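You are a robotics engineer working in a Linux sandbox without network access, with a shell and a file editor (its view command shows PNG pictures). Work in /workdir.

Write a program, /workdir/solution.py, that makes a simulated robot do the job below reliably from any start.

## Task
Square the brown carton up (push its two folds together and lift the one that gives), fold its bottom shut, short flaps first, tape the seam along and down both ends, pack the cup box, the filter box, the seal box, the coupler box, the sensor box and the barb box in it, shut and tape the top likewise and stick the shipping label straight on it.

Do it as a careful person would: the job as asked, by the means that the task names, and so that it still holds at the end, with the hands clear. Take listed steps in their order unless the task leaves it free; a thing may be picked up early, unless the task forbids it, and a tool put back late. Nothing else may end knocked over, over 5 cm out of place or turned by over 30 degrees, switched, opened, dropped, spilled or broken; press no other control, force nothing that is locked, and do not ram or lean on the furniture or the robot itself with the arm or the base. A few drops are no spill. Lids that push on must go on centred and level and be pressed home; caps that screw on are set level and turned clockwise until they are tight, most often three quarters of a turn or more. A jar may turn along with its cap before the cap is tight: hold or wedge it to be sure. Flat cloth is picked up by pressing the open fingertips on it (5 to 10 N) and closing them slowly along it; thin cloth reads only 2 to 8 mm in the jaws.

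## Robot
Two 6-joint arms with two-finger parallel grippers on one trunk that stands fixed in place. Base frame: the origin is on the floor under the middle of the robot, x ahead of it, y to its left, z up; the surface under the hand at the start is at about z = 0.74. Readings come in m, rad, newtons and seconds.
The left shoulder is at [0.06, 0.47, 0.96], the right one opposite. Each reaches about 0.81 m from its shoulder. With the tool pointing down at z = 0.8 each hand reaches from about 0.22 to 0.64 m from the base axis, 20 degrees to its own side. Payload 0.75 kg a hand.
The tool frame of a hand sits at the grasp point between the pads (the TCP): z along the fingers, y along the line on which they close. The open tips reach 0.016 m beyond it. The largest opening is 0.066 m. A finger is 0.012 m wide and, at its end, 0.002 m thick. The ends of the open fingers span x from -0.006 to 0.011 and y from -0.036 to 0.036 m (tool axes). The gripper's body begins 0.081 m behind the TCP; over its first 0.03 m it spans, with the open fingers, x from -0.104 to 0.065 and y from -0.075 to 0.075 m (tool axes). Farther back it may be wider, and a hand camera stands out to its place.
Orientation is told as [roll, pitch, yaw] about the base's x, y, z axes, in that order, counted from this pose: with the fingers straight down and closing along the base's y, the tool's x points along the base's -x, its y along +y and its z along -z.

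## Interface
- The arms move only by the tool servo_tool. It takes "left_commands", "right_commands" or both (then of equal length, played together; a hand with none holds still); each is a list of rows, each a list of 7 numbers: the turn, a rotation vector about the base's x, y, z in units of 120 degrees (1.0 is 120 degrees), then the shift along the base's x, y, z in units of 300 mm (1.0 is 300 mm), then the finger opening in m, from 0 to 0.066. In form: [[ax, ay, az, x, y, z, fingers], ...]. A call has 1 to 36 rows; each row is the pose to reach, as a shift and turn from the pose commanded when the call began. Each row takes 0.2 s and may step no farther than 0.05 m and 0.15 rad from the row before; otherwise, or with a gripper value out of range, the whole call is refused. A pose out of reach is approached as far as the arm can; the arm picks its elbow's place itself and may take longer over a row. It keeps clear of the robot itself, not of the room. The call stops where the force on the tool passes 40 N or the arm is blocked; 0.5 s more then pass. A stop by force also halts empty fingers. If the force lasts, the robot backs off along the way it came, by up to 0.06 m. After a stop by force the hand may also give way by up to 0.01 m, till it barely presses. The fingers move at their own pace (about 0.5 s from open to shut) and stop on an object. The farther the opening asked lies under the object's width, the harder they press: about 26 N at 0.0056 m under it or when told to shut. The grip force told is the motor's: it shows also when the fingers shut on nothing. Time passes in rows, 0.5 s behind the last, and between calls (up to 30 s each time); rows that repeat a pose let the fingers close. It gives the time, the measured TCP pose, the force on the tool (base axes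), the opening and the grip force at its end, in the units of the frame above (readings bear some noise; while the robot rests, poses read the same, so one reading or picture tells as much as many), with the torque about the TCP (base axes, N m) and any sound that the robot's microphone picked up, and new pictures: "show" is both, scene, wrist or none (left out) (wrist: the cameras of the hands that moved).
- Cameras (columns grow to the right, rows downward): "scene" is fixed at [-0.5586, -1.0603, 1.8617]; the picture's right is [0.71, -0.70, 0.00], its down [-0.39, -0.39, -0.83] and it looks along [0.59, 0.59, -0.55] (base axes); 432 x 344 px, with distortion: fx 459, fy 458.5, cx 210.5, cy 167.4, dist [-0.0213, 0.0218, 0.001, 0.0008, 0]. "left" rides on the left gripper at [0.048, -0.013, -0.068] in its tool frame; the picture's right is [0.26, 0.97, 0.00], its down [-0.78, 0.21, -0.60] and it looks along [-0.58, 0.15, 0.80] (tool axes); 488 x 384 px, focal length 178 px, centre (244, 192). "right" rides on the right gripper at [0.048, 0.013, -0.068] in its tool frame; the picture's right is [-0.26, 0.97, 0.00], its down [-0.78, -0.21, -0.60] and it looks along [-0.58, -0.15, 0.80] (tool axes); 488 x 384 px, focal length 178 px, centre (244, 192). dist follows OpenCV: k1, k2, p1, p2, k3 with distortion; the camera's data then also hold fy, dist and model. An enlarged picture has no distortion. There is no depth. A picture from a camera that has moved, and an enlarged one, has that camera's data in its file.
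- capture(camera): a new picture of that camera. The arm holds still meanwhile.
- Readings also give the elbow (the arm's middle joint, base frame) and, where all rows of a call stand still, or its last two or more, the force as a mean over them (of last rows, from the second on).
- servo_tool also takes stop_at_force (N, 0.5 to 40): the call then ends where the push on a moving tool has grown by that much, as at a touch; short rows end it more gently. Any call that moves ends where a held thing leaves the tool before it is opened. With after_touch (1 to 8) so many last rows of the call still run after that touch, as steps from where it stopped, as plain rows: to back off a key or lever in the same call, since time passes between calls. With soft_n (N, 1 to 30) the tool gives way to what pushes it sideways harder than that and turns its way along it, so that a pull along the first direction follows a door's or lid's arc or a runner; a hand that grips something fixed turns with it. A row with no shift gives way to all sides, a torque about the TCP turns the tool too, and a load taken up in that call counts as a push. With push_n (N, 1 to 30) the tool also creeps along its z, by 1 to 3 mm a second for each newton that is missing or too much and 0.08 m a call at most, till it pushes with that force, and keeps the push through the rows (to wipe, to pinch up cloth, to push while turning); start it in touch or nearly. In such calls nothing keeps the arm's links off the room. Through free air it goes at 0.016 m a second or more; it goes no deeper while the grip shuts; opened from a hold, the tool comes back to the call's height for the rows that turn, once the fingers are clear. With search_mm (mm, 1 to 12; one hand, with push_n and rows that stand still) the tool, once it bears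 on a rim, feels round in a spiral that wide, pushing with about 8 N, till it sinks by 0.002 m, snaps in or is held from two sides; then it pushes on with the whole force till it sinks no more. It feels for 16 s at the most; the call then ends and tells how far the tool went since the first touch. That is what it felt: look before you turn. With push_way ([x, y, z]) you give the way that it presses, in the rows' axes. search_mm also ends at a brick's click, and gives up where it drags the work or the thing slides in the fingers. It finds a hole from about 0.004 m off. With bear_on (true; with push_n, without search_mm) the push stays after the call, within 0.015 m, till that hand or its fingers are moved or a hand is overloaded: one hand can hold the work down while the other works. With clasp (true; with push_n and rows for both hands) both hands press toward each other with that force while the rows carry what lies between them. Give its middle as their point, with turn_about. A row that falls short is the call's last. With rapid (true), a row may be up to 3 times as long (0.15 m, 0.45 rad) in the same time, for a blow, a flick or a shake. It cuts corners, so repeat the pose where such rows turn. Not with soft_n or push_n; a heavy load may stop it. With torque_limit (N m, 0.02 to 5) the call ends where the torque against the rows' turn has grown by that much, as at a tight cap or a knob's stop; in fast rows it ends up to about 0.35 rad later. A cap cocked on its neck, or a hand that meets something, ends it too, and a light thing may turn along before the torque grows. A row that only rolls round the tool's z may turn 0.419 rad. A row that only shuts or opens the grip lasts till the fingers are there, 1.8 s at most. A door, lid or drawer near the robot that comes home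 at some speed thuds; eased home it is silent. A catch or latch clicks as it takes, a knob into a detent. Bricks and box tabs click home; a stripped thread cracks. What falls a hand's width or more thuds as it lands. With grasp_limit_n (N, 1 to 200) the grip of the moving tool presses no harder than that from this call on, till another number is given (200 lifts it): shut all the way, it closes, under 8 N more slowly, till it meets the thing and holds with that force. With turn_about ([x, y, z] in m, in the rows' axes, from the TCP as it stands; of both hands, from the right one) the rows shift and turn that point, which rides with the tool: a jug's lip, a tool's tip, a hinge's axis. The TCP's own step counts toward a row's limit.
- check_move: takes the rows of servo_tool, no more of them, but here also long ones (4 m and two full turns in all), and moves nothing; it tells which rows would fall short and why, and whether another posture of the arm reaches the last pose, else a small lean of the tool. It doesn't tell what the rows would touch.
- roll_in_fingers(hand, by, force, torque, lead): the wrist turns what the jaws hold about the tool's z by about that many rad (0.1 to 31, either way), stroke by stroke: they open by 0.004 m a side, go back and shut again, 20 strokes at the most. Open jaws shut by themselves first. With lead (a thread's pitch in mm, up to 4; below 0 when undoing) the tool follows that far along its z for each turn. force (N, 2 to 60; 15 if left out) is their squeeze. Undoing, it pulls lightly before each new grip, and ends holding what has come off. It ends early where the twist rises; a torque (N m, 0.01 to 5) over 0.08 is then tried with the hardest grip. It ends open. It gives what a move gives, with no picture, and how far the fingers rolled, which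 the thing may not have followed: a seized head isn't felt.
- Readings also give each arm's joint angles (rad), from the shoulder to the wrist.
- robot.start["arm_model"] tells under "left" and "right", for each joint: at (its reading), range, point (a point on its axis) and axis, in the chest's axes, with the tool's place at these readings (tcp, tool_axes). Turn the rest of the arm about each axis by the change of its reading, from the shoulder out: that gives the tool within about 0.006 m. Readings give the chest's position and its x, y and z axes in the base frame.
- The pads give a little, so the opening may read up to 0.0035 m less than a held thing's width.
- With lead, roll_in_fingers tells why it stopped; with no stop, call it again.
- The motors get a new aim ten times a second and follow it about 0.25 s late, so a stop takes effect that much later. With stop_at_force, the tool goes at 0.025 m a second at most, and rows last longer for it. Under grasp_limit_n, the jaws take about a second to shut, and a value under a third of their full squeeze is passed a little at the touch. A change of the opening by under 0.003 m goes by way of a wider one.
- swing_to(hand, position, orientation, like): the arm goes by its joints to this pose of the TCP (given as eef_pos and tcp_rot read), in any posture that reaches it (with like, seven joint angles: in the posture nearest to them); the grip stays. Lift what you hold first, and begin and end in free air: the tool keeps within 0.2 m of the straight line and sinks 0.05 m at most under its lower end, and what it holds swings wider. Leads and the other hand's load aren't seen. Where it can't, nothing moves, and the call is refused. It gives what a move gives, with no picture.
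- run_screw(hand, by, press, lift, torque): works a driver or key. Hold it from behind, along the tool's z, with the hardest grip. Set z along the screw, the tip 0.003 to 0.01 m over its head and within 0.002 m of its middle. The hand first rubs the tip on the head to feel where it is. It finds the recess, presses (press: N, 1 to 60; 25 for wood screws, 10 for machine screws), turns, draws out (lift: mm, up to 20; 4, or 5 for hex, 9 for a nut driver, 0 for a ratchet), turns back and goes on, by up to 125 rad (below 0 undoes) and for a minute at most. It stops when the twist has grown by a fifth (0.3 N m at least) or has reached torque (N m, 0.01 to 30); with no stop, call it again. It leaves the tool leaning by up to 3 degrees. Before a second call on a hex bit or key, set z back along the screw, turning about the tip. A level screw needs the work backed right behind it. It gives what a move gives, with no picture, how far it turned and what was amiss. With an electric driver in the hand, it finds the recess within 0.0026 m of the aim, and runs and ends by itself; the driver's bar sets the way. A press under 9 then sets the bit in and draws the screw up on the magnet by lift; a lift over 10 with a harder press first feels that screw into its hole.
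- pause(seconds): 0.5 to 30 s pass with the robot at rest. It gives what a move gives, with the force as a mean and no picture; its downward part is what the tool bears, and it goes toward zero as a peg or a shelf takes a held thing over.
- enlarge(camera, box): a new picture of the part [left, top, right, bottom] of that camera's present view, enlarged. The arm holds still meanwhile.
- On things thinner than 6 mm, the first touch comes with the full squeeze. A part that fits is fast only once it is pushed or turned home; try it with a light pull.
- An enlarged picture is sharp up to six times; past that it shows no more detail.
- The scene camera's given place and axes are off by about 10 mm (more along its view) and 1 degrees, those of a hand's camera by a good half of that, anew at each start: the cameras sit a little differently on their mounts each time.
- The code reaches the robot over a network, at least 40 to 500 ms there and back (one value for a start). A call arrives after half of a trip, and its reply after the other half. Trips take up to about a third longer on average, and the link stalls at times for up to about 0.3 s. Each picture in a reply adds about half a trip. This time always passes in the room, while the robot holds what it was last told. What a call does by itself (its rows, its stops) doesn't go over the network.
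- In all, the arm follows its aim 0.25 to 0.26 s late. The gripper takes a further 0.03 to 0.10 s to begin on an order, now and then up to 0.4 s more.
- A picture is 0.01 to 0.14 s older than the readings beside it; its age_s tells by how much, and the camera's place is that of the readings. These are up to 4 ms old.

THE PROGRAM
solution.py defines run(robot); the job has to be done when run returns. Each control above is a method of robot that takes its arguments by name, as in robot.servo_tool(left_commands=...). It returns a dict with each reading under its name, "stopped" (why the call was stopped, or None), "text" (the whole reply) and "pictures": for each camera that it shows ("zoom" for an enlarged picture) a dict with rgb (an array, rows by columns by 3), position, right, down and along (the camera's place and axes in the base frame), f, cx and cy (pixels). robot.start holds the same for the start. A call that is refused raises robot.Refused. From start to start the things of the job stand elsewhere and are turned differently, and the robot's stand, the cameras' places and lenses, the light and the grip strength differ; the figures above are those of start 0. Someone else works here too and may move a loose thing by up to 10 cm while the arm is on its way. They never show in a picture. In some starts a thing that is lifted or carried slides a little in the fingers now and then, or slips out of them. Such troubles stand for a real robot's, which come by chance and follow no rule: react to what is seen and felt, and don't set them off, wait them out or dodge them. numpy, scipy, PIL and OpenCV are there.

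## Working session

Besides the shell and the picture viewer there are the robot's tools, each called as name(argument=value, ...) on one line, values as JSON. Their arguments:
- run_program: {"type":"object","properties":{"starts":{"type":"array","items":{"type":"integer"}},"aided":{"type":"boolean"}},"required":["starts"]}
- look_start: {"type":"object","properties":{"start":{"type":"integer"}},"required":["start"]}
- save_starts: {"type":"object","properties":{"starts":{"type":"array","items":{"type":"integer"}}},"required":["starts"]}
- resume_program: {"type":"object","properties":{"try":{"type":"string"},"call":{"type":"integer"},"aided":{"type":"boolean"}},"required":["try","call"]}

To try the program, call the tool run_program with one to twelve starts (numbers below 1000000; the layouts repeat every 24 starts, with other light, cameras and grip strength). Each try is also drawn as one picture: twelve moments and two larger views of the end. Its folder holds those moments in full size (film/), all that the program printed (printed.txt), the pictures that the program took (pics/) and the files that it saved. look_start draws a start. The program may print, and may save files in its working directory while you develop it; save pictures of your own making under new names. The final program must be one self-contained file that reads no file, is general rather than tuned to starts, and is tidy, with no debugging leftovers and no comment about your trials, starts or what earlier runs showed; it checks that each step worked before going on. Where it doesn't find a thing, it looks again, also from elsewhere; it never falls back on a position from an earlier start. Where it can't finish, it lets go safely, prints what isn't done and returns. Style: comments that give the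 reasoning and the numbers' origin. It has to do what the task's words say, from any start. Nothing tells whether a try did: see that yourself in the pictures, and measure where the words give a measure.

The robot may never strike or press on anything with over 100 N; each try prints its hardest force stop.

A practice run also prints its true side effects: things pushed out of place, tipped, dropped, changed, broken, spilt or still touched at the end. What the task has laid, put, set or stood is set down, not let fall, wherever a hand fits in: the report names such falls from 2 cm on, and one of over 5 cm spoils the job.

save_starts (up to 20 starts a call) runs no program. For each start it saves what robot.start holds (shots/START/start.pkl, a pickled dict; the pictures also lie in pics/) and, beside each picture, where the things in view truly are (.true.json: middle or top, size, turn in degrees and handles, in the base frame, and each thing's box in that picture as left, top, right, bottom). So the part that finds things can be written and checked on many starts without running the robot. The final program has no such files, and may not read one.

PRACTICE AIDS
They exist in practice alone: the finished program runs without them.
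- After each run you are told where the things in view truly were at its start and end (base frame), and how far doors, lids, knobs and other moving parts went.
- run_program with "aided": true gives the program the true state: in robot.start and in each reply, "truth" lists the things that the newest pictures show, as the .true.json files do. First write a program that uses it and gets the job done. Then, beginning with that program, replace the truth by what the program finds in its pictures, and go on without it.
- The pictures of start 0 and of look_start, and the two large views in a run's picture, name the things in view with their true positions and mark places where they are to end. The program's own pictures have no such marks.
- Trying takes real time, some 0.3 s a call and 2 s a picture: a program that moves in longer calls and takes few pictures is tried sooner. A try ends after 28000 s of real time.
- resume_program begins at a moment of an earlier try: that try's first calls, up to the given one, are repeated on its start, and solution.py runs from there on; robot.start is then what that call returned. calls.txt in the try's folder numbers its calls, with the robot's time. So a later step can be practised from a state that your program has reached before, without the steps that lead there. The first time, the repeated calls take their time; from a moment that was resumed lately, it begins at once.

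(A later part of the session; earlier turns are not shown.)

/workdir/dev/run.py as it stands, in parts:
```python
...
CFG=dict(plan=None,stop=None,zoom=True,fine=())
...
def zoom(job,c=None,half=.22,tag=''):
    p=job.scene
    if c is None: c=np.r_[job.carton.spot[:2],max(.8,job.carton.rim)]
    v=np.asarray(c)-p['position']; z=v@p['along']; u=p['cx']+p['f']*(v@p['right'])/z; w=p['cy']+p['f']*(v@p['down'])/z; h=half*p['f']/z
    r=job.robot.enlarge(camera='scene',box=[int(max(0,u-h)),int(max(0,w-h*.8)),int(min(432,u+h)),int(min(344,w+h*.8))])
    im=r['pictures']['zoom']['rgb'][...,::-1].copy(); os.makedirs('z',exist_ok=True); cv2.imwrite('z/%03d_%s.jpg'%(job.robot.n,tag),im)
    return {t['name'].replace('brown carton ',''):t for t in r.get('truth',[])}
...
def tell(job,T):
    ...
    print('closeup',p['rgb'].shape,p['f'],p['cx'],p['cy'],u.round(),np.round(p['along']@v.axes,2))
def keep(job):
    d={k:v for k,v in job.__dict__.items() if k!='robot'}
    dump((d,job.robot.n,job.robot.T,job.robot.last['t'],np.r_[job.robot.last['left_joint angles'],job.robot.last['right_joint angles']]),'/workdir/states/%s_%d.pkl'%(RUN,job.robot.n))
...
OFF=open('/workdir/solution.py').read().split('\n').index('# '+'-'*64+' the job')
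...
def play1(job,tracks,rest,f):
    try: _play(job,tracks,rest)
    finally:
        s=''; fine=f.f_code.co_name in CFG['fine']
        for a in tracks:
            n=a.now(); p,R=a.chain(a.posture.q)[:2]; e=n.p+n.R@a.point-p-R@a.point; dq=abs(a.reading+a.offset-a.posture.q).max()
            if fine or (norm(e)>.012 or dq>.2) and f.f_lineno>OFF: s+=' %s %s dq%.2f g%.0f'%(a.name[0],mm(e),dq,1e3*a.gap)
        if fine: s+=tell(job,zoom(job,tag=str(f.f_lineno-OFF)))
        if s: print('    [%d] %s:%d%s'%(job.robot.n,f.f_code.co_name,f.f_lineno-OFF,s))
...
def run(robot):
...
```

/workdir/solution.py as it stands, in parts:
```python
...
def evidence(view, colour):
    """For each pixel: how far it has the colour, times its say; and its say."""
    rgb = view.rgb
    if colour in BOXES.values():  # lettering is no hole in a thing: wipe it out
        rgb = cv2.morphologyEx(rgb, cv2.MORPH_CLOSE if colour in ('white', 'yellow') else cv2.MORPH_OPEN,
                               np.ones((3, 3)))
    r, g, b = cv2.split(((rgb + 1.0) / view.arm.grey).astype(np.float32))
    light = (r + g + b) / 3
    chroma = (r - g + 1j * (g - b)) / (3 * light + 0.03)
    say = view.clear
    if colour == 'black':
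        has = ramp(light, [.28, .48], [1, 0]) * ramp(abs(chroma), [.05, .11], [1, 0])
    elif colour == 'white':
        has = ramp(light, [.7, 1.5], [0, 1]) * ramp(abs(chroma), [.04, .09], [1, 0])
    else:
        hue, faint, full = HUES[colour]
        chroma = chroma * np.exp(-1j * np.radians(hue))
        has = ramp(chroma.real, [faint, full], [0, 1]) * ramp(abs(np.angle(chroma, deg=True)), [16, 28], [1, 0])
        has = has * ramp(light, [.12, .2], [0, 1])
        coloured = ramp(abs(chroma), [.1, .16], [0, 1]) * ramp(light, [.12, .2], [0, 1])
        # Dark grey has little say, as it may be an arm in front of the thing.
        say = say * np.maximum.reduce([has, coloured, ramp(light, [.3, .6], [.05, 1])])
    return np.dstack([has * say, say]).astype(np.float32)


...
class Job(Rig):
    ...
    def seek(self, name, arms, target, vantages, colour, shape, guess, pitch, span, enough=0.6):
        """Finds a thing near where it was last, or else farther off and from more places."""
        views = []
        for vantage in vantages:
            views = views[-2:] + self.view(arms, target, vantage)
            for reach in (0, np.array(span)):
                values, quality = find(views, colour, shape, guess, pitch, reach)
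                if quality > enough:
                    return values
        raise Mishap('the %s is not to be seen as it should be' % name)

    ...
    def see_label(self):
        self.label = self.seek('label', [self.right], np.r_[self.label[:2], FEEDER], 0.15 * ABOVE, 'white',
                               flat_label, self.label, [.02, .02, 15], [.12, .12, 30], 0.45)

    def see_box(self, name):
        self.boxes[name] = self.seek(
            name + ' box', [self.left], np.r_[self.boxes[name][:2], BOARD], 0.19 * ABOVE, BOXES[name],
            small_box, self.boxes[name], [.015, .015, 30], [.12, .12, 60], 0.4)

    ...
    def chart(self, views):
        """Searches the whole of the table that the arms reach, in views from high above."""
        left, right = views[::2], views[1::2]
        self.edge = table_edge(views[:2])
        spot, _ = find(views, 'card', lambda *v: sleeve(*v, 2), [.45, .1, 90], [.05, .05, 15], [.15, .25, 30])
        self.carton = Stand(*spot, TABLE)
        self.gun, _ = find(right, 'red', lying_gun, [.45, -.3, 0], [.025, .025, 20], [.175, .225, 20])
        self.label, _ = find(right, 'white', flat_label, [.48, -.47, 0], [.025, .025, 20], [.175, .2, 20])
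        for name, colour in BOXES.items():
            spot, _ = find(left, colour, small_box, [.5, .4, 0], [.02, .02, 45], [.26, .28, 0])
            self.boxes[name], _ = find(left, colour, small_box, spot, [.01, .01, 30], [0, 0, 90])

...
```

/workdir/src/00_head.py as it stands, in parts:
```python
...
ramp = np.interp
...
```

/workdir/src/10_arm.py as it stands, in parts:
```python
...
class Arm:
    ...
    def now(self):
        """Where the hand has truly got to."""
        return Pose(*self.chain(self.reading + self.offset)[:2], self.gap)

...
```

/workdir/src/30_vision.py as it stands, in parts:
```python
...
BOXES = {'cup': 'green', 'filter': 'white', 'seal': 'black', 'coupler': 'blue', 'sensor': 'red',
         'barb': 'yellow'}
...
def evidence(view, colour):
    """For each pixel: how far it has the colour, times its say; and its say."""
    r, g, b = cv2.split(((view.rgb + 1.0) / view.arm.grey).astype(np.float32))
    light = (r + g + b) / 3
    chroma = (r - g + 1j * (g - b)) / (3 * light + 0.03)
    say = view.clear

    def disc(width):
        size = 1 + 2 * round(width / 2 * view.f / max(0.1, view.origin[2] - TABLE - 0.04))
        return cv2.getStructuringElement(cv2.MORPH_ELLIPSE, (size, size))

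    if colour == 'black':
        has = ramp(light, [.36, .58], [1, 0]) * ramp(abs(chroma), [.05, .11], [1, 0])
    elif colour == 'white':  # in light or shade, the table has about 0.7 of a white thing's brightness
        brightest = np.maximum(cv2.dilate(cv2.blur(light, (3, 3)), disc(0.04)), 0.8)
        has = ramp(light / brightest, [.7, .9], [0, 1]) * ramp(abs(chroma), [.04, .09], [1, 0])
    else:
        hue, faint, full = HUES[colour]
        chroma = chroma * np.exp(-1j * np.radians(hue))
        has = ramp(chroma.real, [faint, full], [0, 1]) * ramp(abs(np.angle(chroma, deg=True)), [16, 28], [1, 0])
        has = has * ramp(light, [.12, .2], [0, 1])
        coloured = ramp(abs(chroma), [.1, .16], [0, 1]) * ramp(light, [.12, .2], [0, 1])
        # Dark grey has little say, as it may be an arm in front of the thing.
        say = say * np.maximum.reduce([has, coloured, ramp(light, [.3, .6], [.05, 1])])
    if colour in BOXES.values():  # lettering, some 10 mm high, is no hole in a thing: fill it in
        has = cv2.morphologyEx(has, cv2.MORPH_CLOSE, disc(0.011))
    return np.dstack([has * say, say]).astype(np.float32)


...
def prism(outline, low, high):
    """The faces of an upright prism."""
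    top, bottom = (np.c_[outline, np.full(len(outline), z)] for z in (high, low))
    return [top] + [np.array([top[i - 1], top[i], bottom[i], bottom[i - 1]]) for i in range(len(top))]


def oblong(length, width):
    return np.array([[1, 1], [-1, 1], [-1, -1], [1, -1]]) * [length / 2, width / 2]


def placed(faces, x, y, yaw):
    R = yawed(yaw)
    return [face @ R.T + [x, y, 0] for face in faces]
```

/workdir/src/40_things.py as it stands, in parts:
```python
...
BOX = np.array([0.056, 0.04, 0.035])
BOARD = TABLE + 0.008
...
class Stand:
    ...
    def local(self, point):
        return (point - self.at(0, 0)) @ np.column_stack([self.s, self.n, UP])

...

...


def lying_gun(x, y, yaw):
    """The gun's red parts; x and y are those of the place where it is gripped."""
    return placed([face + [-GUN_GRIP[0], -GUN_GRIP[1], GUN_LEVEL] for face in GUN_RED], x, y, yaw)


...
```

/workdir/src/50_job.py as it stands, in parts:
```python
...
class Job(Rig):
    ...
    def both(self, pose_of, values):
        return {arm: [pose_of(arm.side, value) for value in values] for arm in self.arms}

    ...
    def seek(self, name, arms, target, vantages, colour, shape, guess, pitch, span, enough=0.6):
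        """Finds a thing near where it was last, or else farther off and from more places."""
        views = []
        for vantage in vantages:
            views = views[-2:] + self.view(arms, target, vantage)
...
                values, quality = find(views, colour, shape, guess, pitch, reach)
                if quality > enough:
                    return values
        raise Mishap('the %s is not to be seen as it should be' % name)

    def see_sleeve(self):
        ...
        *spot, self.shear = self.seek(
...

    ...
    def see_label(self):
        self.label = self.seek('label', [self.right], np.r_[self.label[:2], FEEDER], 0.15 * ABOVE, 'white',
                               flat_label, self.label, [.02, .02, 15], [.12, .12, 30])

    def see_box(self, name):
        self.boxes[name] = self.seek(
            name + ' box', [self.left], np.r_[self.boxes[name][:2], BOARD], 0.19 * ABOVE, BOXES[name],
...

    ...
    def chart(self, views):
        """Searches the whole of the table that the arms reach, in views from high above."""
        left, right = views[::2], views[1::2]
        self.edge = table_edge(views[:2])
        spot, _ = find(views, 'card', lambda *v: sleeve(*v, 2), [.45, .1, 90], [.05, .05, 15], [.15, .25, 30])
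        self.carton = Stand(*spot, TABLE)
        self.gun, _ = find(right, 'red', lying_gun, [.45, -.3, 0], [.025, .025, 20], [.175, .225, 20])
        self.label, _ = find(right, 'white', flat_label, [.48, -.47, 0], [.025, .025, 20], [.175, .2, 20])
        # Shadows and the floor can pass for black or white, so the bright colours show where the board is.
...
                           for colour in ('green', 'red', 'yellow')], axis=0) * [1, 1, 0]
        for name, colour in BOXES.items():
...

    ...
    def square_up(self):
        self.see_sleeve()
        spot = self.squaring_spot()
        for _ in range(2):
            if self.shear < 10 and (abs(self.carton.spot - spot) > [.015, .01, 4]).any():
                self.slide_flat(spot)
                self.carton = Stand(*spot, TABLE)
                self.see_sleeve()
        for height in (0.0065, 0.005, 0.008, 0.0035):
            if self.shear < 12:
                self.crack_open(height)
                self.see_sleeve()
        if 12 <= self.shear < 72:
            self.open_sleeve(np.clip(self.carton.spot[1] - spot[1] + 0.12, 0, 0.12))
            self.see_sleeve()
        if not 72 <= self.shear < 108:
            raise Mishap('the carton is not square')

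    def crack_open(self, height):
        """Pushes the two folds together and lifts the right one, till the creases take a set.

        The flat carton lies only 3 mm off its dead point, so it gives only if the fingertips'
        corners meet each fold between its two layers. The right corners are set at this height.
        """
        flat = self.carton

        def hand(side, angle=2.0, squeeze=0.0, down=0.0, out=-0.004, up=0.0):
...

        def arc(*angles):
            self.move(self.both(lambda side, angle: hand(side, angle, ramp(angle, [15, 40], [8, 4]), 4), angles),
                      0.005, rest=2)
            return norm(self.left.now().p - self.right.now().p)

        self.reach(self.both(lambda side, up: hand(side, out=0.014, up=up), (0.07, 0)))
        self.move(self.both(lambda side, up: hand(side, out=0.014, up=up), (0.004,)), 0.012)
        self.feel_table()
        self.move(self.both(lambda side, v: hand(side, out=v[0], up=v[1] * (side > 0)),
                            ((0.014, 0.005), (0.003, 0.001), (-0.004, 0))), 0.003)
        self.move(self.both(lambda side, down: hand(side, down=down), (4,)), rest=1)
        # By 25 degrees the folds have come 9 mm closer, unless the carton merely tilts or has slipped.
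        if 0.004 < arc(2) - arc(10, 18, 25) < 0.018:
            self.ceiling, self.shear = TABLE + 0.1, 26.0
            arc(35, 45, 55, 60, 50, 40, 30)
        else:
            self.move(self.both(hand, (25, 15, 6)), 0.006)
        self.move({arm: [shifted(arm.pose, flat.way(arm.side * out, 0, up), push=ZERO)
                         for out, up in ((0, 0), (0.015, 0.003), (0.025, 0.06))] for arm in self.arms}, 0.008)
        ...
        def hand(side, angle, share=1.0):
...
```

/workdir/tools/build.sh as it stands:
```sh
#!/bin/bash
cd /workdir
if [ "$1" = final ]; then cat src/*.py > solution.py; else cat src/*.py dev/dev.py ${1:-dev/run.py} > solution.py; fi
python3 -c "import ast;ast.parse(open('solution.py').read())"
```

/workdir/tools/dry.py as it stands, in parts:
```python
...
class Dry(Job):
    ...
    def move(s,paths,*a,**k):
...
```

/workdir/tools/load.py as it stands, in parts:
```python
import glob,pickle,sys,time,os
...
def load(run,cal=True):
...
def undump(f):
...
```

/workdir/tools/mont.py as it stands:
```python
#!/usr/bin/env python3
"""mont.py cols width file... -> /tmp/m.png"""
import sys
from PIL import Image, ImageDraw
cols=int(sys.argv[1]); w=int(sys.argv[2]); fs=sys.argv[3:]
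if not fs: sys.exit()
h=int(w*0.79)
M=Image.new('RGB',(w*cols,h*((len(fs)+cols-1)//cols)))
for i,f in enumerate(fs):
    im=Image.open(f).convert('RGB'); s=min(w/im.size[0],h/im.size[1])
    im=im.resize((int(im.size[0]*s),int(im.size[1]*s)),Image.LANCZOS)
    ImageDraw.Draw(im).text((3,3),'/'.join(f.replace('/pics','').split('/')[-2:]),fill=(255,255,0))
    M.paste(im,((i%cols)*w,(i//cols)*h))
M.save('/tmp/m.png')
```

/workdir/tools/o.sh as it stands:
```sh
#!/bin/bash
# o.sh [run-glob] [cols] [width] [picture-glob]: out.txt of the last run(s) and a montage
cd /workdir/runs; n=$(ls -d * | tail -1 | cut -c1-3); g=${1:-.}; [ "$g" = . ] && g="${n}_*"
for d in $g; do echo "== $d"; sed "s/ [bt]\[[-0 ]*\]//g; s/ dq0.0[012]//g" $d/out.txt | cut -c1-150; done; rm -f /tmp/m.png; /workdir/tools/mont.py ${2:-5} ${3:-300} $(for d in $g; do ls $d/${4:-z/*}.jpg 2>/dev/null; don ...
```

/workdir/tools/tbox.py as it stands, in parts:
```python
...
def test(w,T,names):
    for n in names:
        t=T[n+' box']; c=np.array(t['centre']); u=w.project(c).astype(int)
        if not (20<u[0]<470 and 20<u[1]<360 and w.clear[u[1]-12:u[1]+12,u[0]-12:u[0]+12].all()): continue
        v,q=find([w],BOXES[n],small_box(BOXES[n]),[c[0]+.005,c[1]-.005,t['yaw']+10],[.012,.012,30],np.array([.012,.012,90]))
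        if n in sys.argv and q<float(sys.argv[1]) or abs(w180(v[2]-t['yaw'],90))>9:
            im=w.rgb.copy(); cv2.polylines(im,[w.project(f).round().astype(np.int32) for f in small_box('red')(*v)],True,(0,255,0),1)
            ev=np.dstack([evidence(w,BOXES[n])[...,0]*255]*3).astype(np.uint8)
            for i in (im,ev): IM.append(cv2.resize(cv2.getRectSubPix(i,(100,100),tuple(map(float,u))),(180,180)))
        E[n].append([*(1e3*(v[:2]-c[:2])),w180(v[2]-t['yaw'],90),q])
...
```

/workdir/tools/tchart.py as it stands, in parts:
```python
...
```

View /tmp/m.png

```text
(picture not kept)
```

```bash
cd /workdir && python3 - <<'E'
p='src/30_vision.py'; s=open(p).read()
s=s.replace("ramp(light, [.28, .48], [1, 0])","ramp(light, [.36, .58], [1, 0])")
open(p,'w').write(s)
p='src/40_things.py'; s=open(p).read()
old=s[s.index("def small_box("):s.index("def lying_gun")]
s=s.replace(old,'''def small_box(colour):
    """The shape of a box on the board. Of the white one only the top stands out."""
    faces = prism(oblong(*BOX[:2]), BOARD, BOARD + BOX[2])[:1 if colour == 'white' else None]
    return lambda x, y, yaw: placed(faces, x, y, yaw)


''')
open(p,'w').write(s)
p='src/50_job.py'; s=open(p).read()
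s=s.replace("colour, small_box,","colour, small_box(colour),")
s=s.replace("small_box, self.boxes[name], [.015, .015, 30], [.12, .12, 60], 0.4)","small_box(BOXES[name]), self.boxes[name], [.012, .012, 30], [.12, .12, 90], 0.5)")
s=s.replace("for reach in (0, np.array(span)):","for reach in (np.r_[pitch[:2], span[2:]], np.array(span)):")
s=s.replace("[.12, .12, 30], 0.45)","[.12, .12, 30])")
open(p,'w').write(s)
p='tools/tbox.py'; s=open(p).read()
s=s.replace("(lambda *v:small_box(*v)[:1]) if n=='filter' else small_box,","small_box(BOXES[n]),").replace("in small_box(*v)","in small_box('red')(*v)").replace("[.015,.015,30],np.array([0,0,90])","[.012,.012,30],np.array([.012,.012,90])")
open(p,'w').write(s)
E
grep -n "small_box" src/*.py tools/dry.py | cut -c1-170; (python3 tools/tbox.py .55 filter seal > /tmp/o1 2>&1 &) ; python3 tools/tchart.py 0 2; cat /tmp/o1
```

```text
src/40_things.py:82:def small_box(colour):
src/50_job.py:103:            small_box(BOXES[name]), self.boxes[name], [.012, .012, 30], [.12, .12, 90], 0.5)
src/50_job.py:130:        board = np.median([find(left, colour, small_box(colour), [.5, .4, 0], [.02, .02, 45], [.26, .28, 0])[0]
src/50_job.py:133:            spot, _ = find(left, colour, small_box(colour), board, [.02, .02, 45], [.16, .16, 0])
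src/50_job.py:134:            self.boxes[name], _ = find(left, colour, small_box(colour), spot, [.01, .01, 30], [0, 0, 90])
start20 6s flat(1 -8 -1° q0.87) gun(-6 -5 -1° q0.88) label(-12 -6 -2° q0.85)
    cup(7 -9 2° q0.90) fil(8 -8 -2° q0.81) sea(6 -6 0° q0.74) cou(8 -5 -2° q0.69) sen(5 -5 -2° q0.89) bar(6 -4 -1° q0.90)
start12 6s flat(2 8 1° q0.94) gun(10 6 2° q0.92) label(9 4 1° q0.91)
    cup(-2 9 -0° q0.75) fil(-2 6 -1° q0.79) sea(1 9 -2° q0.86) cou(-1 8 1° q0.59) sen(-6 8 2° q0.85) bar(-5 11 -4° q0.75)
start15 4s flat(-1 4 0° q0.94) gun(2 2 1° q0.90) label(-0 0 -1° q0.88)
    cup(0 4 2° q0.88) fil(-2 2 1° q0.83) sea(0 2 -0° q0.80) cou(-1 4 2° q0.70) sen(-2 3 -0° q0.87) bar(-2 4 0° q0.88)
_start2 5s flat(-3 4 -0° q0.92) gun(4 6 2° q0.86) label(-0 3 -1° q0.81)
    cup(-3 3 -0° q0.76) fil(-4 2 2° q0.82) sea(0 6 2° q0.84) cou(-2 4 0° q0.61) sen(-6 1 -1° q0.81) bar(-6 3 -6° q0.76)
start23 5s flat(-7 -3 -1° q0.95) gun(-7 -3 0° q0.85) label(-11 -4 -1° q0.90)
    cup(-2 -5 -2° q0.80) fil(-1 -5 -1° q0.79) sea(-1 -5 -4° q0.82) cou(-2 -4 -0° q0.64) sen(-4 -3 1° q0.89) bar(-2 -2 -2° q0.80)
_start7 7s flat(4 9 1° q0.90) gun(11 6 2° q0.89) label(8 5 -0° q0.91)
    cup(-0 6 -0° q0.76) fil(0 6 1° q0.87) sea(3 13 -12° q0.84) cou(1 7 1° q0.58) sen(-2 9 -2° q0.85) bar(-1 11 -1° q0.76)
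cup 24 mean [ 0.66 -0.19  0.1   0.88] sd [4.26 5.02 1.98 0.04] maxyaw 7 q [0.82 0.82 0.83 0.84 0.84]
filter 22 mean [ 0.41 -0.53 -0.06  0.79] sd [4.96 4.76 0.74 0.08] maxyaw 2 q [0.57 0.69 0.69 0.71 0.72]
seal 33 mean [ 3.29  0.31 -0.76  0.73] sd [4.8  5.5  4.25 0.08] maxyaw 16 q [0.57 0.61 0.61 0.63 0.65]
coupler 26 mean [ 1.25  0.28 -0.27  0.88] sd [4.34 4.4  1.04 0.03] maxyaw 2 q [0.79 0.82 0.82 0.84 0.85]
sensor 30 mean [-1.26  1.12  0.58  0.85] sd [3.91 4.33 2.4  0.06] maxyaw 11 q [0.65 0.75 0.8  0.8  0.81]
barb 24 mean [-1.21  1.36  0.15  0.84] sd [5.06 3.9  3.1  0.04] maxyaw 6 q [0.76 0.77 0.79 0.79 0.8 ]
label 12 mean [ 0.31 -0.22 -0.18  0.92] sd [6.92 3.64 0.74 0.02] maxyaw 2 q [0.89 0.89 0.91 0.91 0.92]
```

```bash
cd /workdir; head -20 runs/060_start11/out.txt | cut -c1-200; ls runs/060_start11/z | head -8; python3 - <<'E'
exec(open('/workdir/tools/load.py').read())
for s in (0,2,5,8,11,19):
    fs=sorted(glob.glob('states/060_start%d_*.pkl'%s),key=lambda f:int(f.split('_')[-1][:-4]))
    for f in fs[:5]:
        d,n,T,t,q=undump(f); print(s,n,d['carton'].spot*[1e3,1e3,1],'%.0f'%d['shear'],[round(1e3*(a.shoulder[2]-.96),1) for a in d['arms']],T['brown carton']['centre'],T['brown carton']['yaw'],T.get('left wall',{}).get('now'))
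E
python3 tools/mont.py 4 380 $(ls runs/060_start11/z/*.jpg | head -4)
```

```text
[50] 105s survey sq2
   see carton: 422 216 [77.  3.] q0.94
    [56] slide_flat:183 l 12 7 4 dq0.03 g0 r -8 9 5 dq0.02 g0
[58] 132s slide_flat sq2
   see carton: 402 197 [84.  3.] q0.94
    [64] slide_flat:183 l 10 6 3 dq0.02 g0 r -8 9 5 dq0.02 g0
[66] 148s slide_flat carton 399 188 742 y-94 t0 sq2
   see carton: 401 193 [86.  3.] q0.94
[79] 178s crack_open carton 397 192 742 y-95 t0 sq2
   see carton: 399 199 [85.  3.] q0.94
[92] 210s crack_open carton 395 199 742 y-95 t0 b[0 -0 - -] sq2
   see carton: 397 204 [85.  3.] q0.94
[105] 243s crack_open carton 394 203 742 y-94 t0 b[0 -0 - -] sq2
   see carton: 396 209 [85.  3.] q0.94
    [112] crack_open:228 l 2 16 0 dq0.04 g38
    [113] crack_open:230 l 2 16 0 dq0.04 g38
    [114] arc:221 l 3 14 0 dq0.04 g38 r -7 14 3 dq0.03 g40
[118] 275s crack_open carton 397 208 742 y-95 t0 b[0 -0 - -] sq2
   see carton: 398 213 [85.  3.] q0.94
Trying to square the carton up: the carton is not square.
050_survey.jpg
058_slide_flat.jpg
066_slide_flat.jpg
079_crack_open.jpg
092_crack_open.jpg
105_crack_open.jpg
118_crack_open.jpg
133_slide_flat.jpg
0 50 [403.46 102.74 106.04] 2 [np.float64(0.0), np.float64(0.0)] [0.403, 0.097, 0.742] -75.0 2.0
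0 58 [404.01  98.34 105.93] 0 [np.float64(0.0), np.float64(0.0)] [0.384, 0.111, 0.742] -85.0 2.0
0 66 [384.27 111.92  96.21] 1 [np.float64(0.0), np.float64(0.0)] [0.383, 0.114, 0.742] -85.0 2.0
0 80 [383.11 117.73  95.86] 26 [np.float64(1.7), np.float64(-1.8)] [0.382, 0.115, 0.742] -85.0 15.9
0 90 [394.26   0.59  95.71] 84 [np.float64(1.7), np.float64(-1.8)] [0.396, 0.001, 0.742] -84.0 110.5
2 50 [475.53 144.36  84.91] 2 [np.float64(0.0), np.float64(0.0)] [0.478, 0.139, 0.742] -95.0 2.0
2 58 [474.76 144.08  84.89] 3 [np.float64(0.0), np.float64(0.0)] [0.44, 0.119, 0.742] -89.0 2.0
2 72 [436.09 124.89  90.49] 26 [np.float64(0.8), np.float64(0.8)] [0.44, 0.122, 0.742] -90.0 16.1
2 82 [437.24   9.24  90.27] 84 [np.float64(0.8), np.float64(0.8)] [0.443, 0.009, 0.742] -90.0 119.8
2 95 [450.    29.36  90.  ] 81 [np.float64(0.8), np.float64(0.8)] [0.369, 0.021, 0.869] -90.0 89.2
5 50 [480.58   5.75 102.36] 2 [np.float64(0.0), np.float64(0.0)] [0.48, 0.001, 0.742] -78.0 2.0
5 58 [482.02   1.54 102.15] 2 [np.float64(0.0), np.float64(0.0)] [0.446, 0.008, 0.742] -86.0 2.0
5 72 [445.89   9.31  93.71] 26 [np.float64(0.3), np.float64(1.1)] [0.444, 0.011, 0.742] -86.0 15.8
5 82 [ 452.12 -105.14   93.59] 84 [np.float64(0.3), np.float64(1.1)] [0.453, -0.102, 0.742] -86.0 120.9
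5 95 [460.   0.  90.] 82 [np.float64(0.3), np.float64(1.1)] [0.373, -0.003, 0.869] -89.0 88.1
8 50 [411.93 161.95  87.45] 2 [np.float64(0.0), np.float64(0.0)] [0.408, 0.163, 0.742] -92.0 2.0
8 58 [411.01 160.85  87.25] 2 [np.float64(0.0), np.float64(0.0)] [0.39, 0.178, 0.742] -87.0 2.0
8 72 [392.32 177.31  92.07] 26 [np.float64(-1.1), np.float64(-4.5)] [0.39, 0.183, 0.742] -87.0 15.5
8 82 [397.61  60.7   92.22] 84 [np.float64(-1.1), np.float64(-4.5)] [0.397, 0.065, 0.742] -88.0 124.3
8 95 [390.   114.76  90.  ] 85 [np.float64(-1.1), np.float64(-4.5)] [0.307, 0.115, 0.869] -89.0 88.3
11 50 [422.58 217.14  76.93] 2 [np.float64(0.0), np.float64(0.0)] [0.419, 0.211, 0.742] -103.0 2.0
11 58 [421.94 216.36  76.54] 3 [np.float64(0.0), np.float64(0.0)] [0.419, 0.211, 0.742] -103.0 2.0
11 66 [401.77 197.15  84.42] 3 [np.float64(0.0), np.float64(0.0)] [0.399, 0.188, 0.742] -94.0 2.0
11 79 [401.22 192.64  85.57] 3 [np.float64(-2.1), np.float64(-1.4)] [0.397, 0.192, 0.742] -95.0 2.0
11 92 [399.1  198.72  85.04] 3 [np.float64(-1.8), np.float64(-1.6)] [0.395, 0.199, 0.742] -95.0 2.0
19 50 [509.91 185.1   90.89] 2 [np.float64(0.0), np.float64(0.0)] [0.509, 0.18, 0.742] -90.0 2.0
19 58 [509.17 186.03  90.85] 2 [np.float64(0.0), np.float64(0.0)] [0.413, 0.116, 0.742] -90.0 2.0
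19 72 [412.2  120.42  90.36] 26 [np.float64(1.8), np.float64(1.2)] [0.413, 0.118, 0.742] -90.0 15.7
19 82 [413.33   2.83  90.61] 84 [np.float64(1.8), np.float64(1.2)] [0.414, 0.001, 0.742] -89.0 113.9
19 95 [409.4   12.95  90.  ] 82 [np.float64(1.8), np.float64(1.2)] [0.321, 0.008, 0.869] -90.0 88.5
```

View /tmp/m.png

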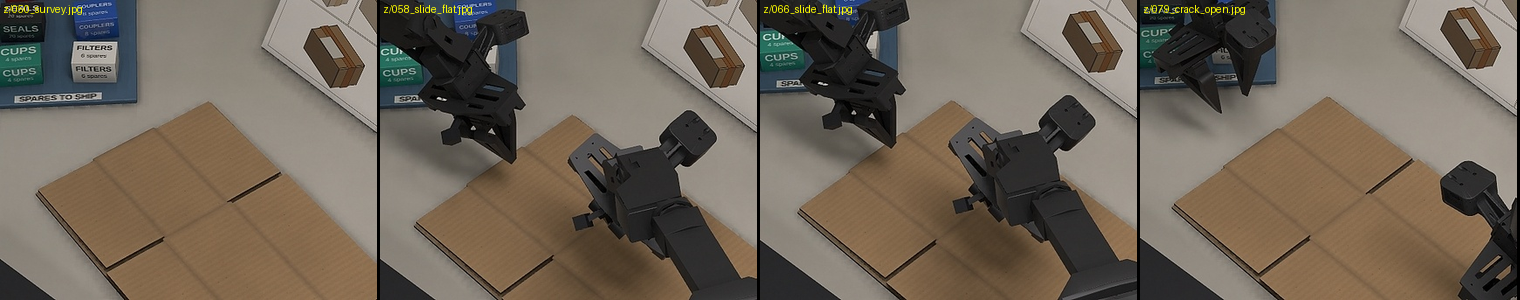

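```bash
cd /workdir && python3 - <<'E'
p='dev/run.py'; s=open(p).read()
s=s.replace("        if fine: s+=tell(job,zoom(job,tag=str(f.f_lineno-OFF)))","        if fine: s=eval(CFG['probe'],{**globals(),'job':job,'s':s}) if CFG.get('probe') else s+tell(job,zoom(job,tag=str(f.f_lineno-OFF)))")
s=s.replace("def keep(job):","""def corners(job):
    s=''
    for a in job.arms:
        p,R=a.now()[:2]; c=[job.carton.local(p+k*R[:,1]*a.gap/2-.006*R[:,0]) for k in(1,-1)]
        s+=' %s s%.1f/%.1f z%.1f/%.1f'%(a.name[0],c[0][0]*1e3,c[1][0]*1e3,c[0][2]*1e3,c[1][2]*1e3)
    T=zoom(job,job.right.now().p,.07); return s+' sq%s tilt%s %s'%(T.get('left wall',{}).get('now'),T.get('brown carton',{}).get('tilt'),T.get('brown carton',{}).get('centre'))
def keep(job):""")
open(p,'w').write(s)
E
cat > dev/cfg.py <<'E'
plan='job.see_sleeve(); job.crack_open(.0065)'
fine=('crack_open','arc','feel_table'); chunk=3; probe='corners(job)'
E
tools/build.sh
```

```text
(no output)
```

resume_program(try="060_start11", call=66, aided=true)

```text
start 11: the program ran to its end; ended at 201 s after 58 calls; force stops 0; side effects: none; picture: runs/064_start11/film.png
truly, at the start (base frame, m): brown carton middle [0.419, 0.211, 0.742], turned -103.0 degrees; cup box middle [0.444, 0.5, 0.765], turned -43.0 degrees; brown carton inside top [0.378, 0.221, 0.823], turned -103.0 degrees; filter box middle [0.51, 0.431, 0.765], turned -50.0 degrees; seal box middle [0.501, 0.556, 0.765], turned -48.0 degrees; coupler box middle [0.568, 0.487, 0.765], turned -41.0 degrees; sensor box middle [0.559, 0.612, 0.765], turned -42.0 degrees; barb box middle [0.625, 0.543, 0.765], turned -49.0 degrees; shipping label middle [0.427, -0.411, 0.815], turned -104.0 degrees; brown carton back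 bottom flap middle [0.296, 0.076, 0.751], turned to 0.0 degrees (shut 90.0, open 0.0); brown carton back wall middle [0.382, 0.055, 0.751], turned to 178.0 degrees (shut 90.0, open 0.0); brown carton back top flap middle [0.469, 0.035, 0.751], turned to 0.0 degrees (shut 90.0, open 0.0); brown carton front bottom flap middle [0.332, 0.231, 0.742], turned to 0.0 degrees (shut 90.0, open 0.0); brown carton left bottom flap middle [0.343, 0.26, 0.748], turned to 0.0 degrees (shut 90.0, open 0.0); parts board middle [0.529, 0.516, 0.744], turned -46.0 degrees; brown carton left wall middle [0.426, 0.24, 0.748], turned to 2.0 degrees (shut 90.0, open 0.0)
truly, at the end (base frame, m): brown carton middle [0.402, 0.193, 0.742], turned -94.0 degrees; cup box middle [0.444, 0.5, 0.765], turned -43.0 degrees; brown carton inside top [0.36, 0.196, 0.823], turned -94.0 degrees; filter box middle [0.51, 0.431, 0.765], turned -50.0 degrees; seal box middle [0.501, 0.556, 0.765], turned -48.0 degrees; coupler box middle [0.568, 0.487, 0.765], turned -41.0 degrees; sensor box middle [0.559, 0.612, 0.765], turned -42.0 degrees; barb box middle [0.625, 0.543, 0.765], turned -49.0 degrees; shipping label middle [0.427, -0.411, 0.815], turned -104.0 degrees; brown carton left wall middle [0.404, 0.224, 0.748], turned to 2.0 degrees (shut 90.0, open 0.0); brown carton right wall middle [0.389, 0.004, 0.745], turned to 2.0 degrees (shut 90.0, open 0.0); red tape gun middle [0.413, -0.22, 0.769], turned -16.0 degrees; brown carton left bottom flap middle [0.319, 0.229, 0.748], turned to 0.1 degrees (shut 90.0, open 0.0); brown carton left top flap middle [0.489, 0.218, 0.748], turned to 0.1 degrees (shut 90.0, open 0.0); brown carton right bottom flap middle [0.304, 0.01, 0.745], turned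 to -0.0 degrees (shut 90.0, open 0.0); brown carton back wall middle [0.391, 0.034, 0.751], turned to 178.0 degrees (shut 90.0, open 0.0)
truly, parts that move: brown carton back bottom flap turns from 90 (shut) to 0 (open) degrees: 0 at the start, 0 to 0.2 on the way, 0.2 at the end; brown carton back wall turns from 90 (shut) to 0 (open) degrees: 178 at the start, 178 to 178 on the way, 178 at the end; brown carton back top flap turns from 90 (shut) to 0 (open) degrees: 0 at the start, 0 to 0 on the way, 0 at the end; brown carton front bottom flap turns from 90 (shut) to 0 (open) degrees: 0 at the start, 0 to 0.1 on the way, 0.1 at the end; brown carton left bottom flap turns from 90 (shut) to 0 (open) degrees: 0 at the start, 0 to 0.1 on the way, 0.1 at the end; brown carton left wall turns from 90 (shut) to 0 (open) degrees: 2 at the start, 2 to 2 on the way, 2 at the end; brown carton left top flap turns from 90 (shut) to 0 (open) degrees: 0 at the start, 0 to 0.1 on the way, 0.1 at the end; brown carton front top flap turns from 90 (shut) to 0 (open) degrees: 0 at the start, 0 to 0 on the way, 0 at the end
```

```bash
cd /workdir && tools/o.sh . 7 215
```

```text
== 064_start11
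resumed 66 dt -0.2 dq 0.003
    [71] crack_open:230 l s163.6/131.8 z214.0/236.7 r s-289.1/-319.1 z237.0/214.4 sq2.0 tilt0 [0.399, 0.188, 0.742]
    [73] crack_open:230 l s159.2/130.3 z171.5/186.3 r s-278.0/-303.7 z188.9/174.5 sq2.0 tilt0 [0.399, 0.188, 0.742]
    [75] crack_open:230 l s144.2/126.3 z125.5/131.8 r s-278.9/-293.9 z132.5/126.5 sq2.0 tilt0 [0.399, 0.188, 0.742]
    [77] crack_open:230 l s121.6/121.6 z105.1/101.9 r s-277.5/-277.6 z102.1/103.4 sq2.0 tilt0 [0.399, 0.188, 0.742]
    [79] crack_open:230 l s123.9/124.1 z75.2/75.1 r s-279.7/-279.6 z79.8/80.2 sq2.0 tilt0 [0.399, 0.188, 0.742]
    [81] crack_open:231 l s123.3/123.1 z40.9/40.9 r s-282.2/-282.2 z44.6/44.8 sq2.0 tilt0 [0.399, 0.188, 0.742]
    [83] crack_open:231 l s122.7/122.7 z7.1/6.9 r s-282.2/-282.2 z12.7/12.7 sq2.0 tilt0 [0.399, 0.188, 0.742]
    [85] feel_table:284 l s122.2/122.2 z5.6/5.4 r s-283.3/-283.1 z5.0/5.0 sq2.0 tilt0 [0.399, 0.188, 0.742]
    [87] crack_open:233 l s123.5/123.6 z3.5/3.8 r s-283.7/-283.5 z3.1/3.0 sq2.0 tilt0 [0.399, 0.188, 0.742]
    [89] crack_open:233 l s115.1/115.0 z3.5/3.6 r s-275.2/-275.4 z5.1/5.2 sq2.0 tilt0 [0.399, 0.188, 0.742]
    [91] crack_open:233 l s115.4/114.6 z3.8/3.9 r s-269.1/-269.2 z3.6/3.7 sq2.0 tilt0 [0.4, 0.189, 0.742]
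    [93] crack_open:233 l s115.0/114.1 z3.3/3.5 r s-266.1/-266.3 z3.5/3.6 sq2.0 tilt0 [0.4, 0.192, 0.742]
    [95] crack_open:235 l s114.7/113.9 z3.3/3.5 r s-265.5/-265.6 z4.0/4.2 sq2.0 tilt0 [0.4, 0.193, 0.742]
    [97] arc:226 l s112.1/111.4 z3.3/3.1 r s-259.2/-258.7 z4.6/4.8 sq2.0 tilt0 [0.402, 0.199, 0.742]
    [99] arc:226 l s111.3/110.7 z3.3/3.1 r s-259.4/-259.0 z18.6/18.7 sq2.0 tilt2 [0.402, 0.199, 0.746]
    [101] arc:226 l s111.5/111.0 z3.5/3.3 r s-258.0/-257.8 z31.1/31.2 sq2.0 tilt4 [0.402, 0.199, 0.75]
    [103] arc:226 l s110.7/110.4 z4.2/4.0 r s-256.8/-256.5 z42.3/42.1 sq2.0 tilt6 [0.402, 0.199, 0.753]
    [105] arc:226 l s110.9/110.3 z4.6/4.5 r s-255.7/-255.5 z53.5/53.4 sq2.0 tilt7 [0.403, 0.2, 0.756]
    [107] arc:226 l s111.3/110.6 z4.6/4.5 r s-254.4/-254.1 z63.1/62.8 sq2.0 tilt9 [0.403, 0.2, 0.76]
    [109] crack_open:241 l s111.6/111.0 z4.2/4.1 r s-255.6/-255.6 z58.3/58.7 sq2.0 tilt8 [0.405, 0.199, 0.758]
    [111] crack_open:241 l s110.6/110.3 z4.0/3.7 r s-261.2/-261.4 z41.3/41.3 sq2.0 tilt0 [0.403, 0.198, 0.742]
    [113] crack_open:241 l s110.2/110.1 z4.0/3.7 r s-263.7/-263.8 z27.6/27.7 sq2.0 tilt0 [0.403, 0.197, 0.742]
    [115] crack_open:241 l s106.2/105.9 z3.4/3.1 r s-265.9/-266.1 z15.4/15.3 sq2.0 tilt0 [0.402, 0.194, 0.742]
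    [117] crack_open:242 l s119.9/120.2 z4.1/3.8 r s-278.1/-278.2 z19.3/19.3 sq2.0 tilt0 [0.402, 0.193, 0.742]
    [119] crack_open:242 l s125.5/125.5 z24.6/24.5 r s-283.8/-283.7 z38.2/38.2 sq2.0 tilt0 [0.402, 0.193, 0.742]
    [121] crack_open:242 l s130.7/130.8 z45.9/45.9 r s-287.6/-287.5 z60.0/59.8 sq2.0 tilt0 [0.402, 0.193, 0.742]
    [123] crack_open:242 l s132.2/132.3 z59.4/59.5 r s-291.3/-291.2 z73.1/72.7 sq2.0 tilt0 [0.402, 0.193, 0.742]
[124] 200s crack_open C 402 193 742 y-94 t0 sq2
real 57s
```

```bash
cd /workdir && python3 - <<'E'
p='src/50_job.py'; s=open(p).read()
s=s.replace("""        for height in (0.0065, 0.005, 0.008, 0.0035):
            if self.shear < 12:
                self.crack_open(height)""","""        for height, force in ((0.007, 9), (0.006, 12), (0.008, 12), (0.005, 14)):
            if self.shear < 12:
                self.crack_open(height, force)""")
s=s.replace("def crack_open(self, height):","def crack_open(self, height, force):")
s=s.replace("ramp(angle, [15, 40], [8, 4]), 4), angles),","ramp(angle, [15, 40], [force, 4]), 4), angles),")
old=s[s.index("        self.move(self.both(lambda side, v: hand(side, out=v[0], up=v[1] * (side > 0)),"):s.index("        self.move(self.both(lambda side, down: hand(side, down=down), (4,)), rest=1)")]
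s=s.replace(old,"""        level = hand(-1).p[2]
        for out in (0.016, 0.012, 0.009, 0.006, 0.003, 0):  # creeping up, with the height put right at each step
            self.move({self.left: hand(1, out=out, up=out / 3), self.right: hand(-1, out=out)}, 0.003, rest=1)
            height += 0.7 * (level - self.right.now().p[2]) * (out > 0)
""")
s=s.replace("""        for _ in range(2):
            if self.shear < 10 and (abs(self.carton.spot - spot) > [.015, .01, 4]).any():""","""        for leeway in ([.015, .01, 4], [.02, .015, 8]):
            if self.shear < 10 and (abs(self.carton.spot - spot) > leeway).any():""")
open(p,'w').write(s)
E
cat > dev/cfg.py <<'E'
plan='job.see_sleeve(); job.crack_open(.007,9)'
fine=('crack_open','arc','feel_table'); chunk=9; probe='corners(job)'
E
tools/build.sh
```

```text
(no output)
```

resume_program(try="060_start11", call=66, aided=true)

```text
start 11: the program ran to its end; ended at 191 s after 36 calls; force stops 0; side effects: none; picture: runs/065_start11/film.png
truly, at the start (base frame, m): brown carton middle [0.419, 0.211, 0.742], turned -103.0 degrees; cup box middle [0.444, 0.5, 0.765], turned -43.0 degrees; brown carton inside top [0.378, 0.221, 0.823], turned -103.0 degrees; filter box middle [0.51, 0.431, 0.765], turned -50.0 degrees; seal box middle [0.501, 0.556, 0.765], turned -48.0 degrees; coupler box middle [0.568, 0.487, 0.765], turned -41.0 degrees; sensor box middle [0.559, 0.612, 0.765], turned -42.0 degrees; barb box middle [0.625, 0.543, 0.765], turned -49.0 degrees; shipping label middle [0.427, -0.411, 0.815], turned -104.0 degrees; brown carton back bottom flap middle [0.296, 0.076, 0.751], turned to 0.0 degrees (shut 90.0, open 0.0); brown carton back wall middle [0.382, 0.055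, 0.751], turned to 178.0 degrees (shut 90.0, open 0.0); brown carton back top flap middle [0.469, 0.035, 0.751], turned to 0.0 degrees (shut 90.0, open 0.0); brown carton front bottom flap middle [0.332, 0.231, 0.742], turned to 0.0 degrees (shut 90.0, open 0.0); brown carton left bottom flap middle [0.343, 0.26, 0.748], turned to 0.0 degrees (shut 90.0, open 0.0); parts board middle [0.529, 0.516, 0.744], turned -46.0 degrees; brown carton left wall middle [0.426, 0.24, 0.748], turned to 2.0 degrees (shut 90.0, open 0.0)
truly, at the end (base frame, m): brown carton middle [0.396, 0.194, 0.742], turned -94.0 degrees; cup box middle [0.444, 0.5, 0.765], turned -43.0 degrees; brown carton inside top [0.354, 0.197, 0.823], turned -94.0 degrees; filter box middle [0.51, 0.431, 0.765], turned -50.0 degrees; seal box middle [0.501, 0.556, 0.765], turned -48.0 degrees; coupler box middle [0.568, 0.487, 0.765], turned -41.0 degrees; sensor box middle [0.559, 0.612, 0.765], turned -42.0 degrees; barb box middle [0.625, 0.543, 0.765], turned -49.0 degrees; shipping label middle [0.427, -0.411, 0.815], turned -104.0 degrees; brown carton left wall middle [0.398, 0.224, 0.748], turned to 2.0 degrees (shut 90.0, open 0.0); brown carton right wall middle [0.381, 0.004, 0.745], turned to 2.0 degrees (shut 90.0, open 0.0); red tape gun middle [0.413, -0.22, 0.769], turned -16.0 degrees; brown carton left top flap middle [0.483, 0.217, 0.748], turned to 0.1 degrees (shut 90.0, open 0.0); brown carton left bottom flap middle [0.313, 0.23, 0.748], turned to 0.0 degrees (shut 90.0, open 0.0); brown carton back wall middle [0.384, 0.034, 0.751], turned to 178.0 degrees (shut 90.0, open 0.0); brown carton right top flap middle [0.466, -0.002, 0.745], turned to 0.1 degrees (shut 90.0, open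 0.0)
truly, parts that move: brown carton back bottom flap turns from 90 (shut) to 0 (open) degrees: 0 at the start, 0 to 0 on the way, 0 at the end; brown carton back wall turns from 90 (shut) to 0 (open) degrees: 178 at the start, 170.1 to 178 on the way, 178 at the end; brown carton back top flap turns from 90 (shut) to 0 (open) degrees: 0 at the start, 0 to 0 on the way, 0 at the end; brown carton front bottom flap turns from 90 (shut) to 0 (open) degrees: 0 at the start, 0 to 0.1 on the way, 0.1 at the end; brown carton left bottom flap turns from 90 (shut) to 0 (open) degrees: 0 at the start, 0 to 0 on the way, 0 at the end; brown carton left wall turns from 90 (shut) to 0 (open) degrees: 2 at the start, 2 to 9.9 on the way, 2 at the end; brown carton left top flap turns from 90 (shut) to 0 (open) degrees: 0 at the start, 0 to 0.1 on the way, 0.1 at the end; brown carton right bottom flap turns from 90 (shut) to 0 (open) degrees: -0 at the start, -0 to 0.3 on the way, 0.3 at the end
```

```bash
cd /workdir && tools/o.sh . 7 215
```

```text
== 065_start11
resumed 66 dt -0.2 dq 0.003
    [71] crack_open:230 l s145.2/127.4 z127.2/133.5 r s-277.0/-292.1 z133.5/127.4 sq2.0 tilt0 [0.399, 0.188, 0.742]
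    [73] crack_open:230 l s122.0/122.1 z72.9/72.6 r s-282.8/-282.3 z77.2/77.3 sq2.0 tilt0 [0.399, 0.188, 0.742]
    [75] crack_open:231 l s122.1/122.0 z8.1/7.7 r s-284.3/-284.3 z10.6/10.8 sq2.0 tilt0 [0.399, 0.188, 0.742]
    [77] feel_table:286 l s121.9/122.0 z5.7/5.4 r s-284.9/-284.8 z4.7/4.8 sq2.0 tilt0 [0.399, 0.188, 0.742]
    [79] crack_open:235 l s126.1/126.0 z4.8/5.1 r s-286.2/-285.9 z4.8/4.9 sq2.0 tilt0 [0.399, 0.188, 0.742]
    [81] crack_open:235 l s121.8/121.7 z4.6/4.6 r s-281.7/-281.7 z8.1/8.2 sq2.0 tilt0 [0.399, 0.188, 0.742]
    [83] crack_open:235 l s118.2/118.3 z4.1/4.1 r s-278.8/-278.9 z6.5/6.6 sq2.0 tilt0 [0.399, 0.188, 0.742]
    [85] crack_open:235 l s118.3/118.1 z3.4/3.4 r s-275.1/-275.2 z6.5/6.5 sq2.0 tilt0 [0.399, 0.188, 0.742]
    [87] crack_open:235 l s117.7/117.2 z3.5/3.6 r s-272.9/-273.0 z6.6/6.6 sq2.0 tilt0 [0.399, 0.188, 0.742]
    [89] crack_open:235 l s117.9/117.2 z2.7/2.8 r s-269.9/-270.1 z7.4/7.4 sq2.0 tilt0 [0.399, 0.189, 0.742]
    [91] crack_open:237 l s118.0/116.9 z2.5/2.6 r s-267.6/-267.6 z5.9/5.8 sq2.0 tilt0 [0.4, 0.191, 0.742]
    [93] arc:226 l s113.2/112.5 z3.1/3.0 r s-257.7/-257.3 z9.0/9.0 sq2.0 tilt0 [0.399, 0.2, 0.742]
    [95] arc:226 l s111.6/111.2 z4.2/3.7 r s-256.9/-256.6 z44.1/44.0 sq7.4 tilt3 [0.398, 0.199, 0.748]
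    [97] arc:226 l s112.0/111.5 z4.8/4.5 r s-253.1/-252.9 z65.7/65.5 sq9.9 tilt5 [0.398, 0.199, 0.752]
    [99] crack_open:243 l s106.6/106.6 z3.6/3.2 r s-266.5/-266.6 z16.2/16.1 sq2.0 tilt0 [0.396, 0.194, 0.742]
    [101] crack_open:244 l s129.7/129.9 z59.1/59.2 r s-290.3/-290.3 z76.2/76.2 sq2.0 tilt0 [0.396, 0.194, 0.742]
[102] 190s crack_open C 396 194 742 y-94 t0 sq2
real 35s
```

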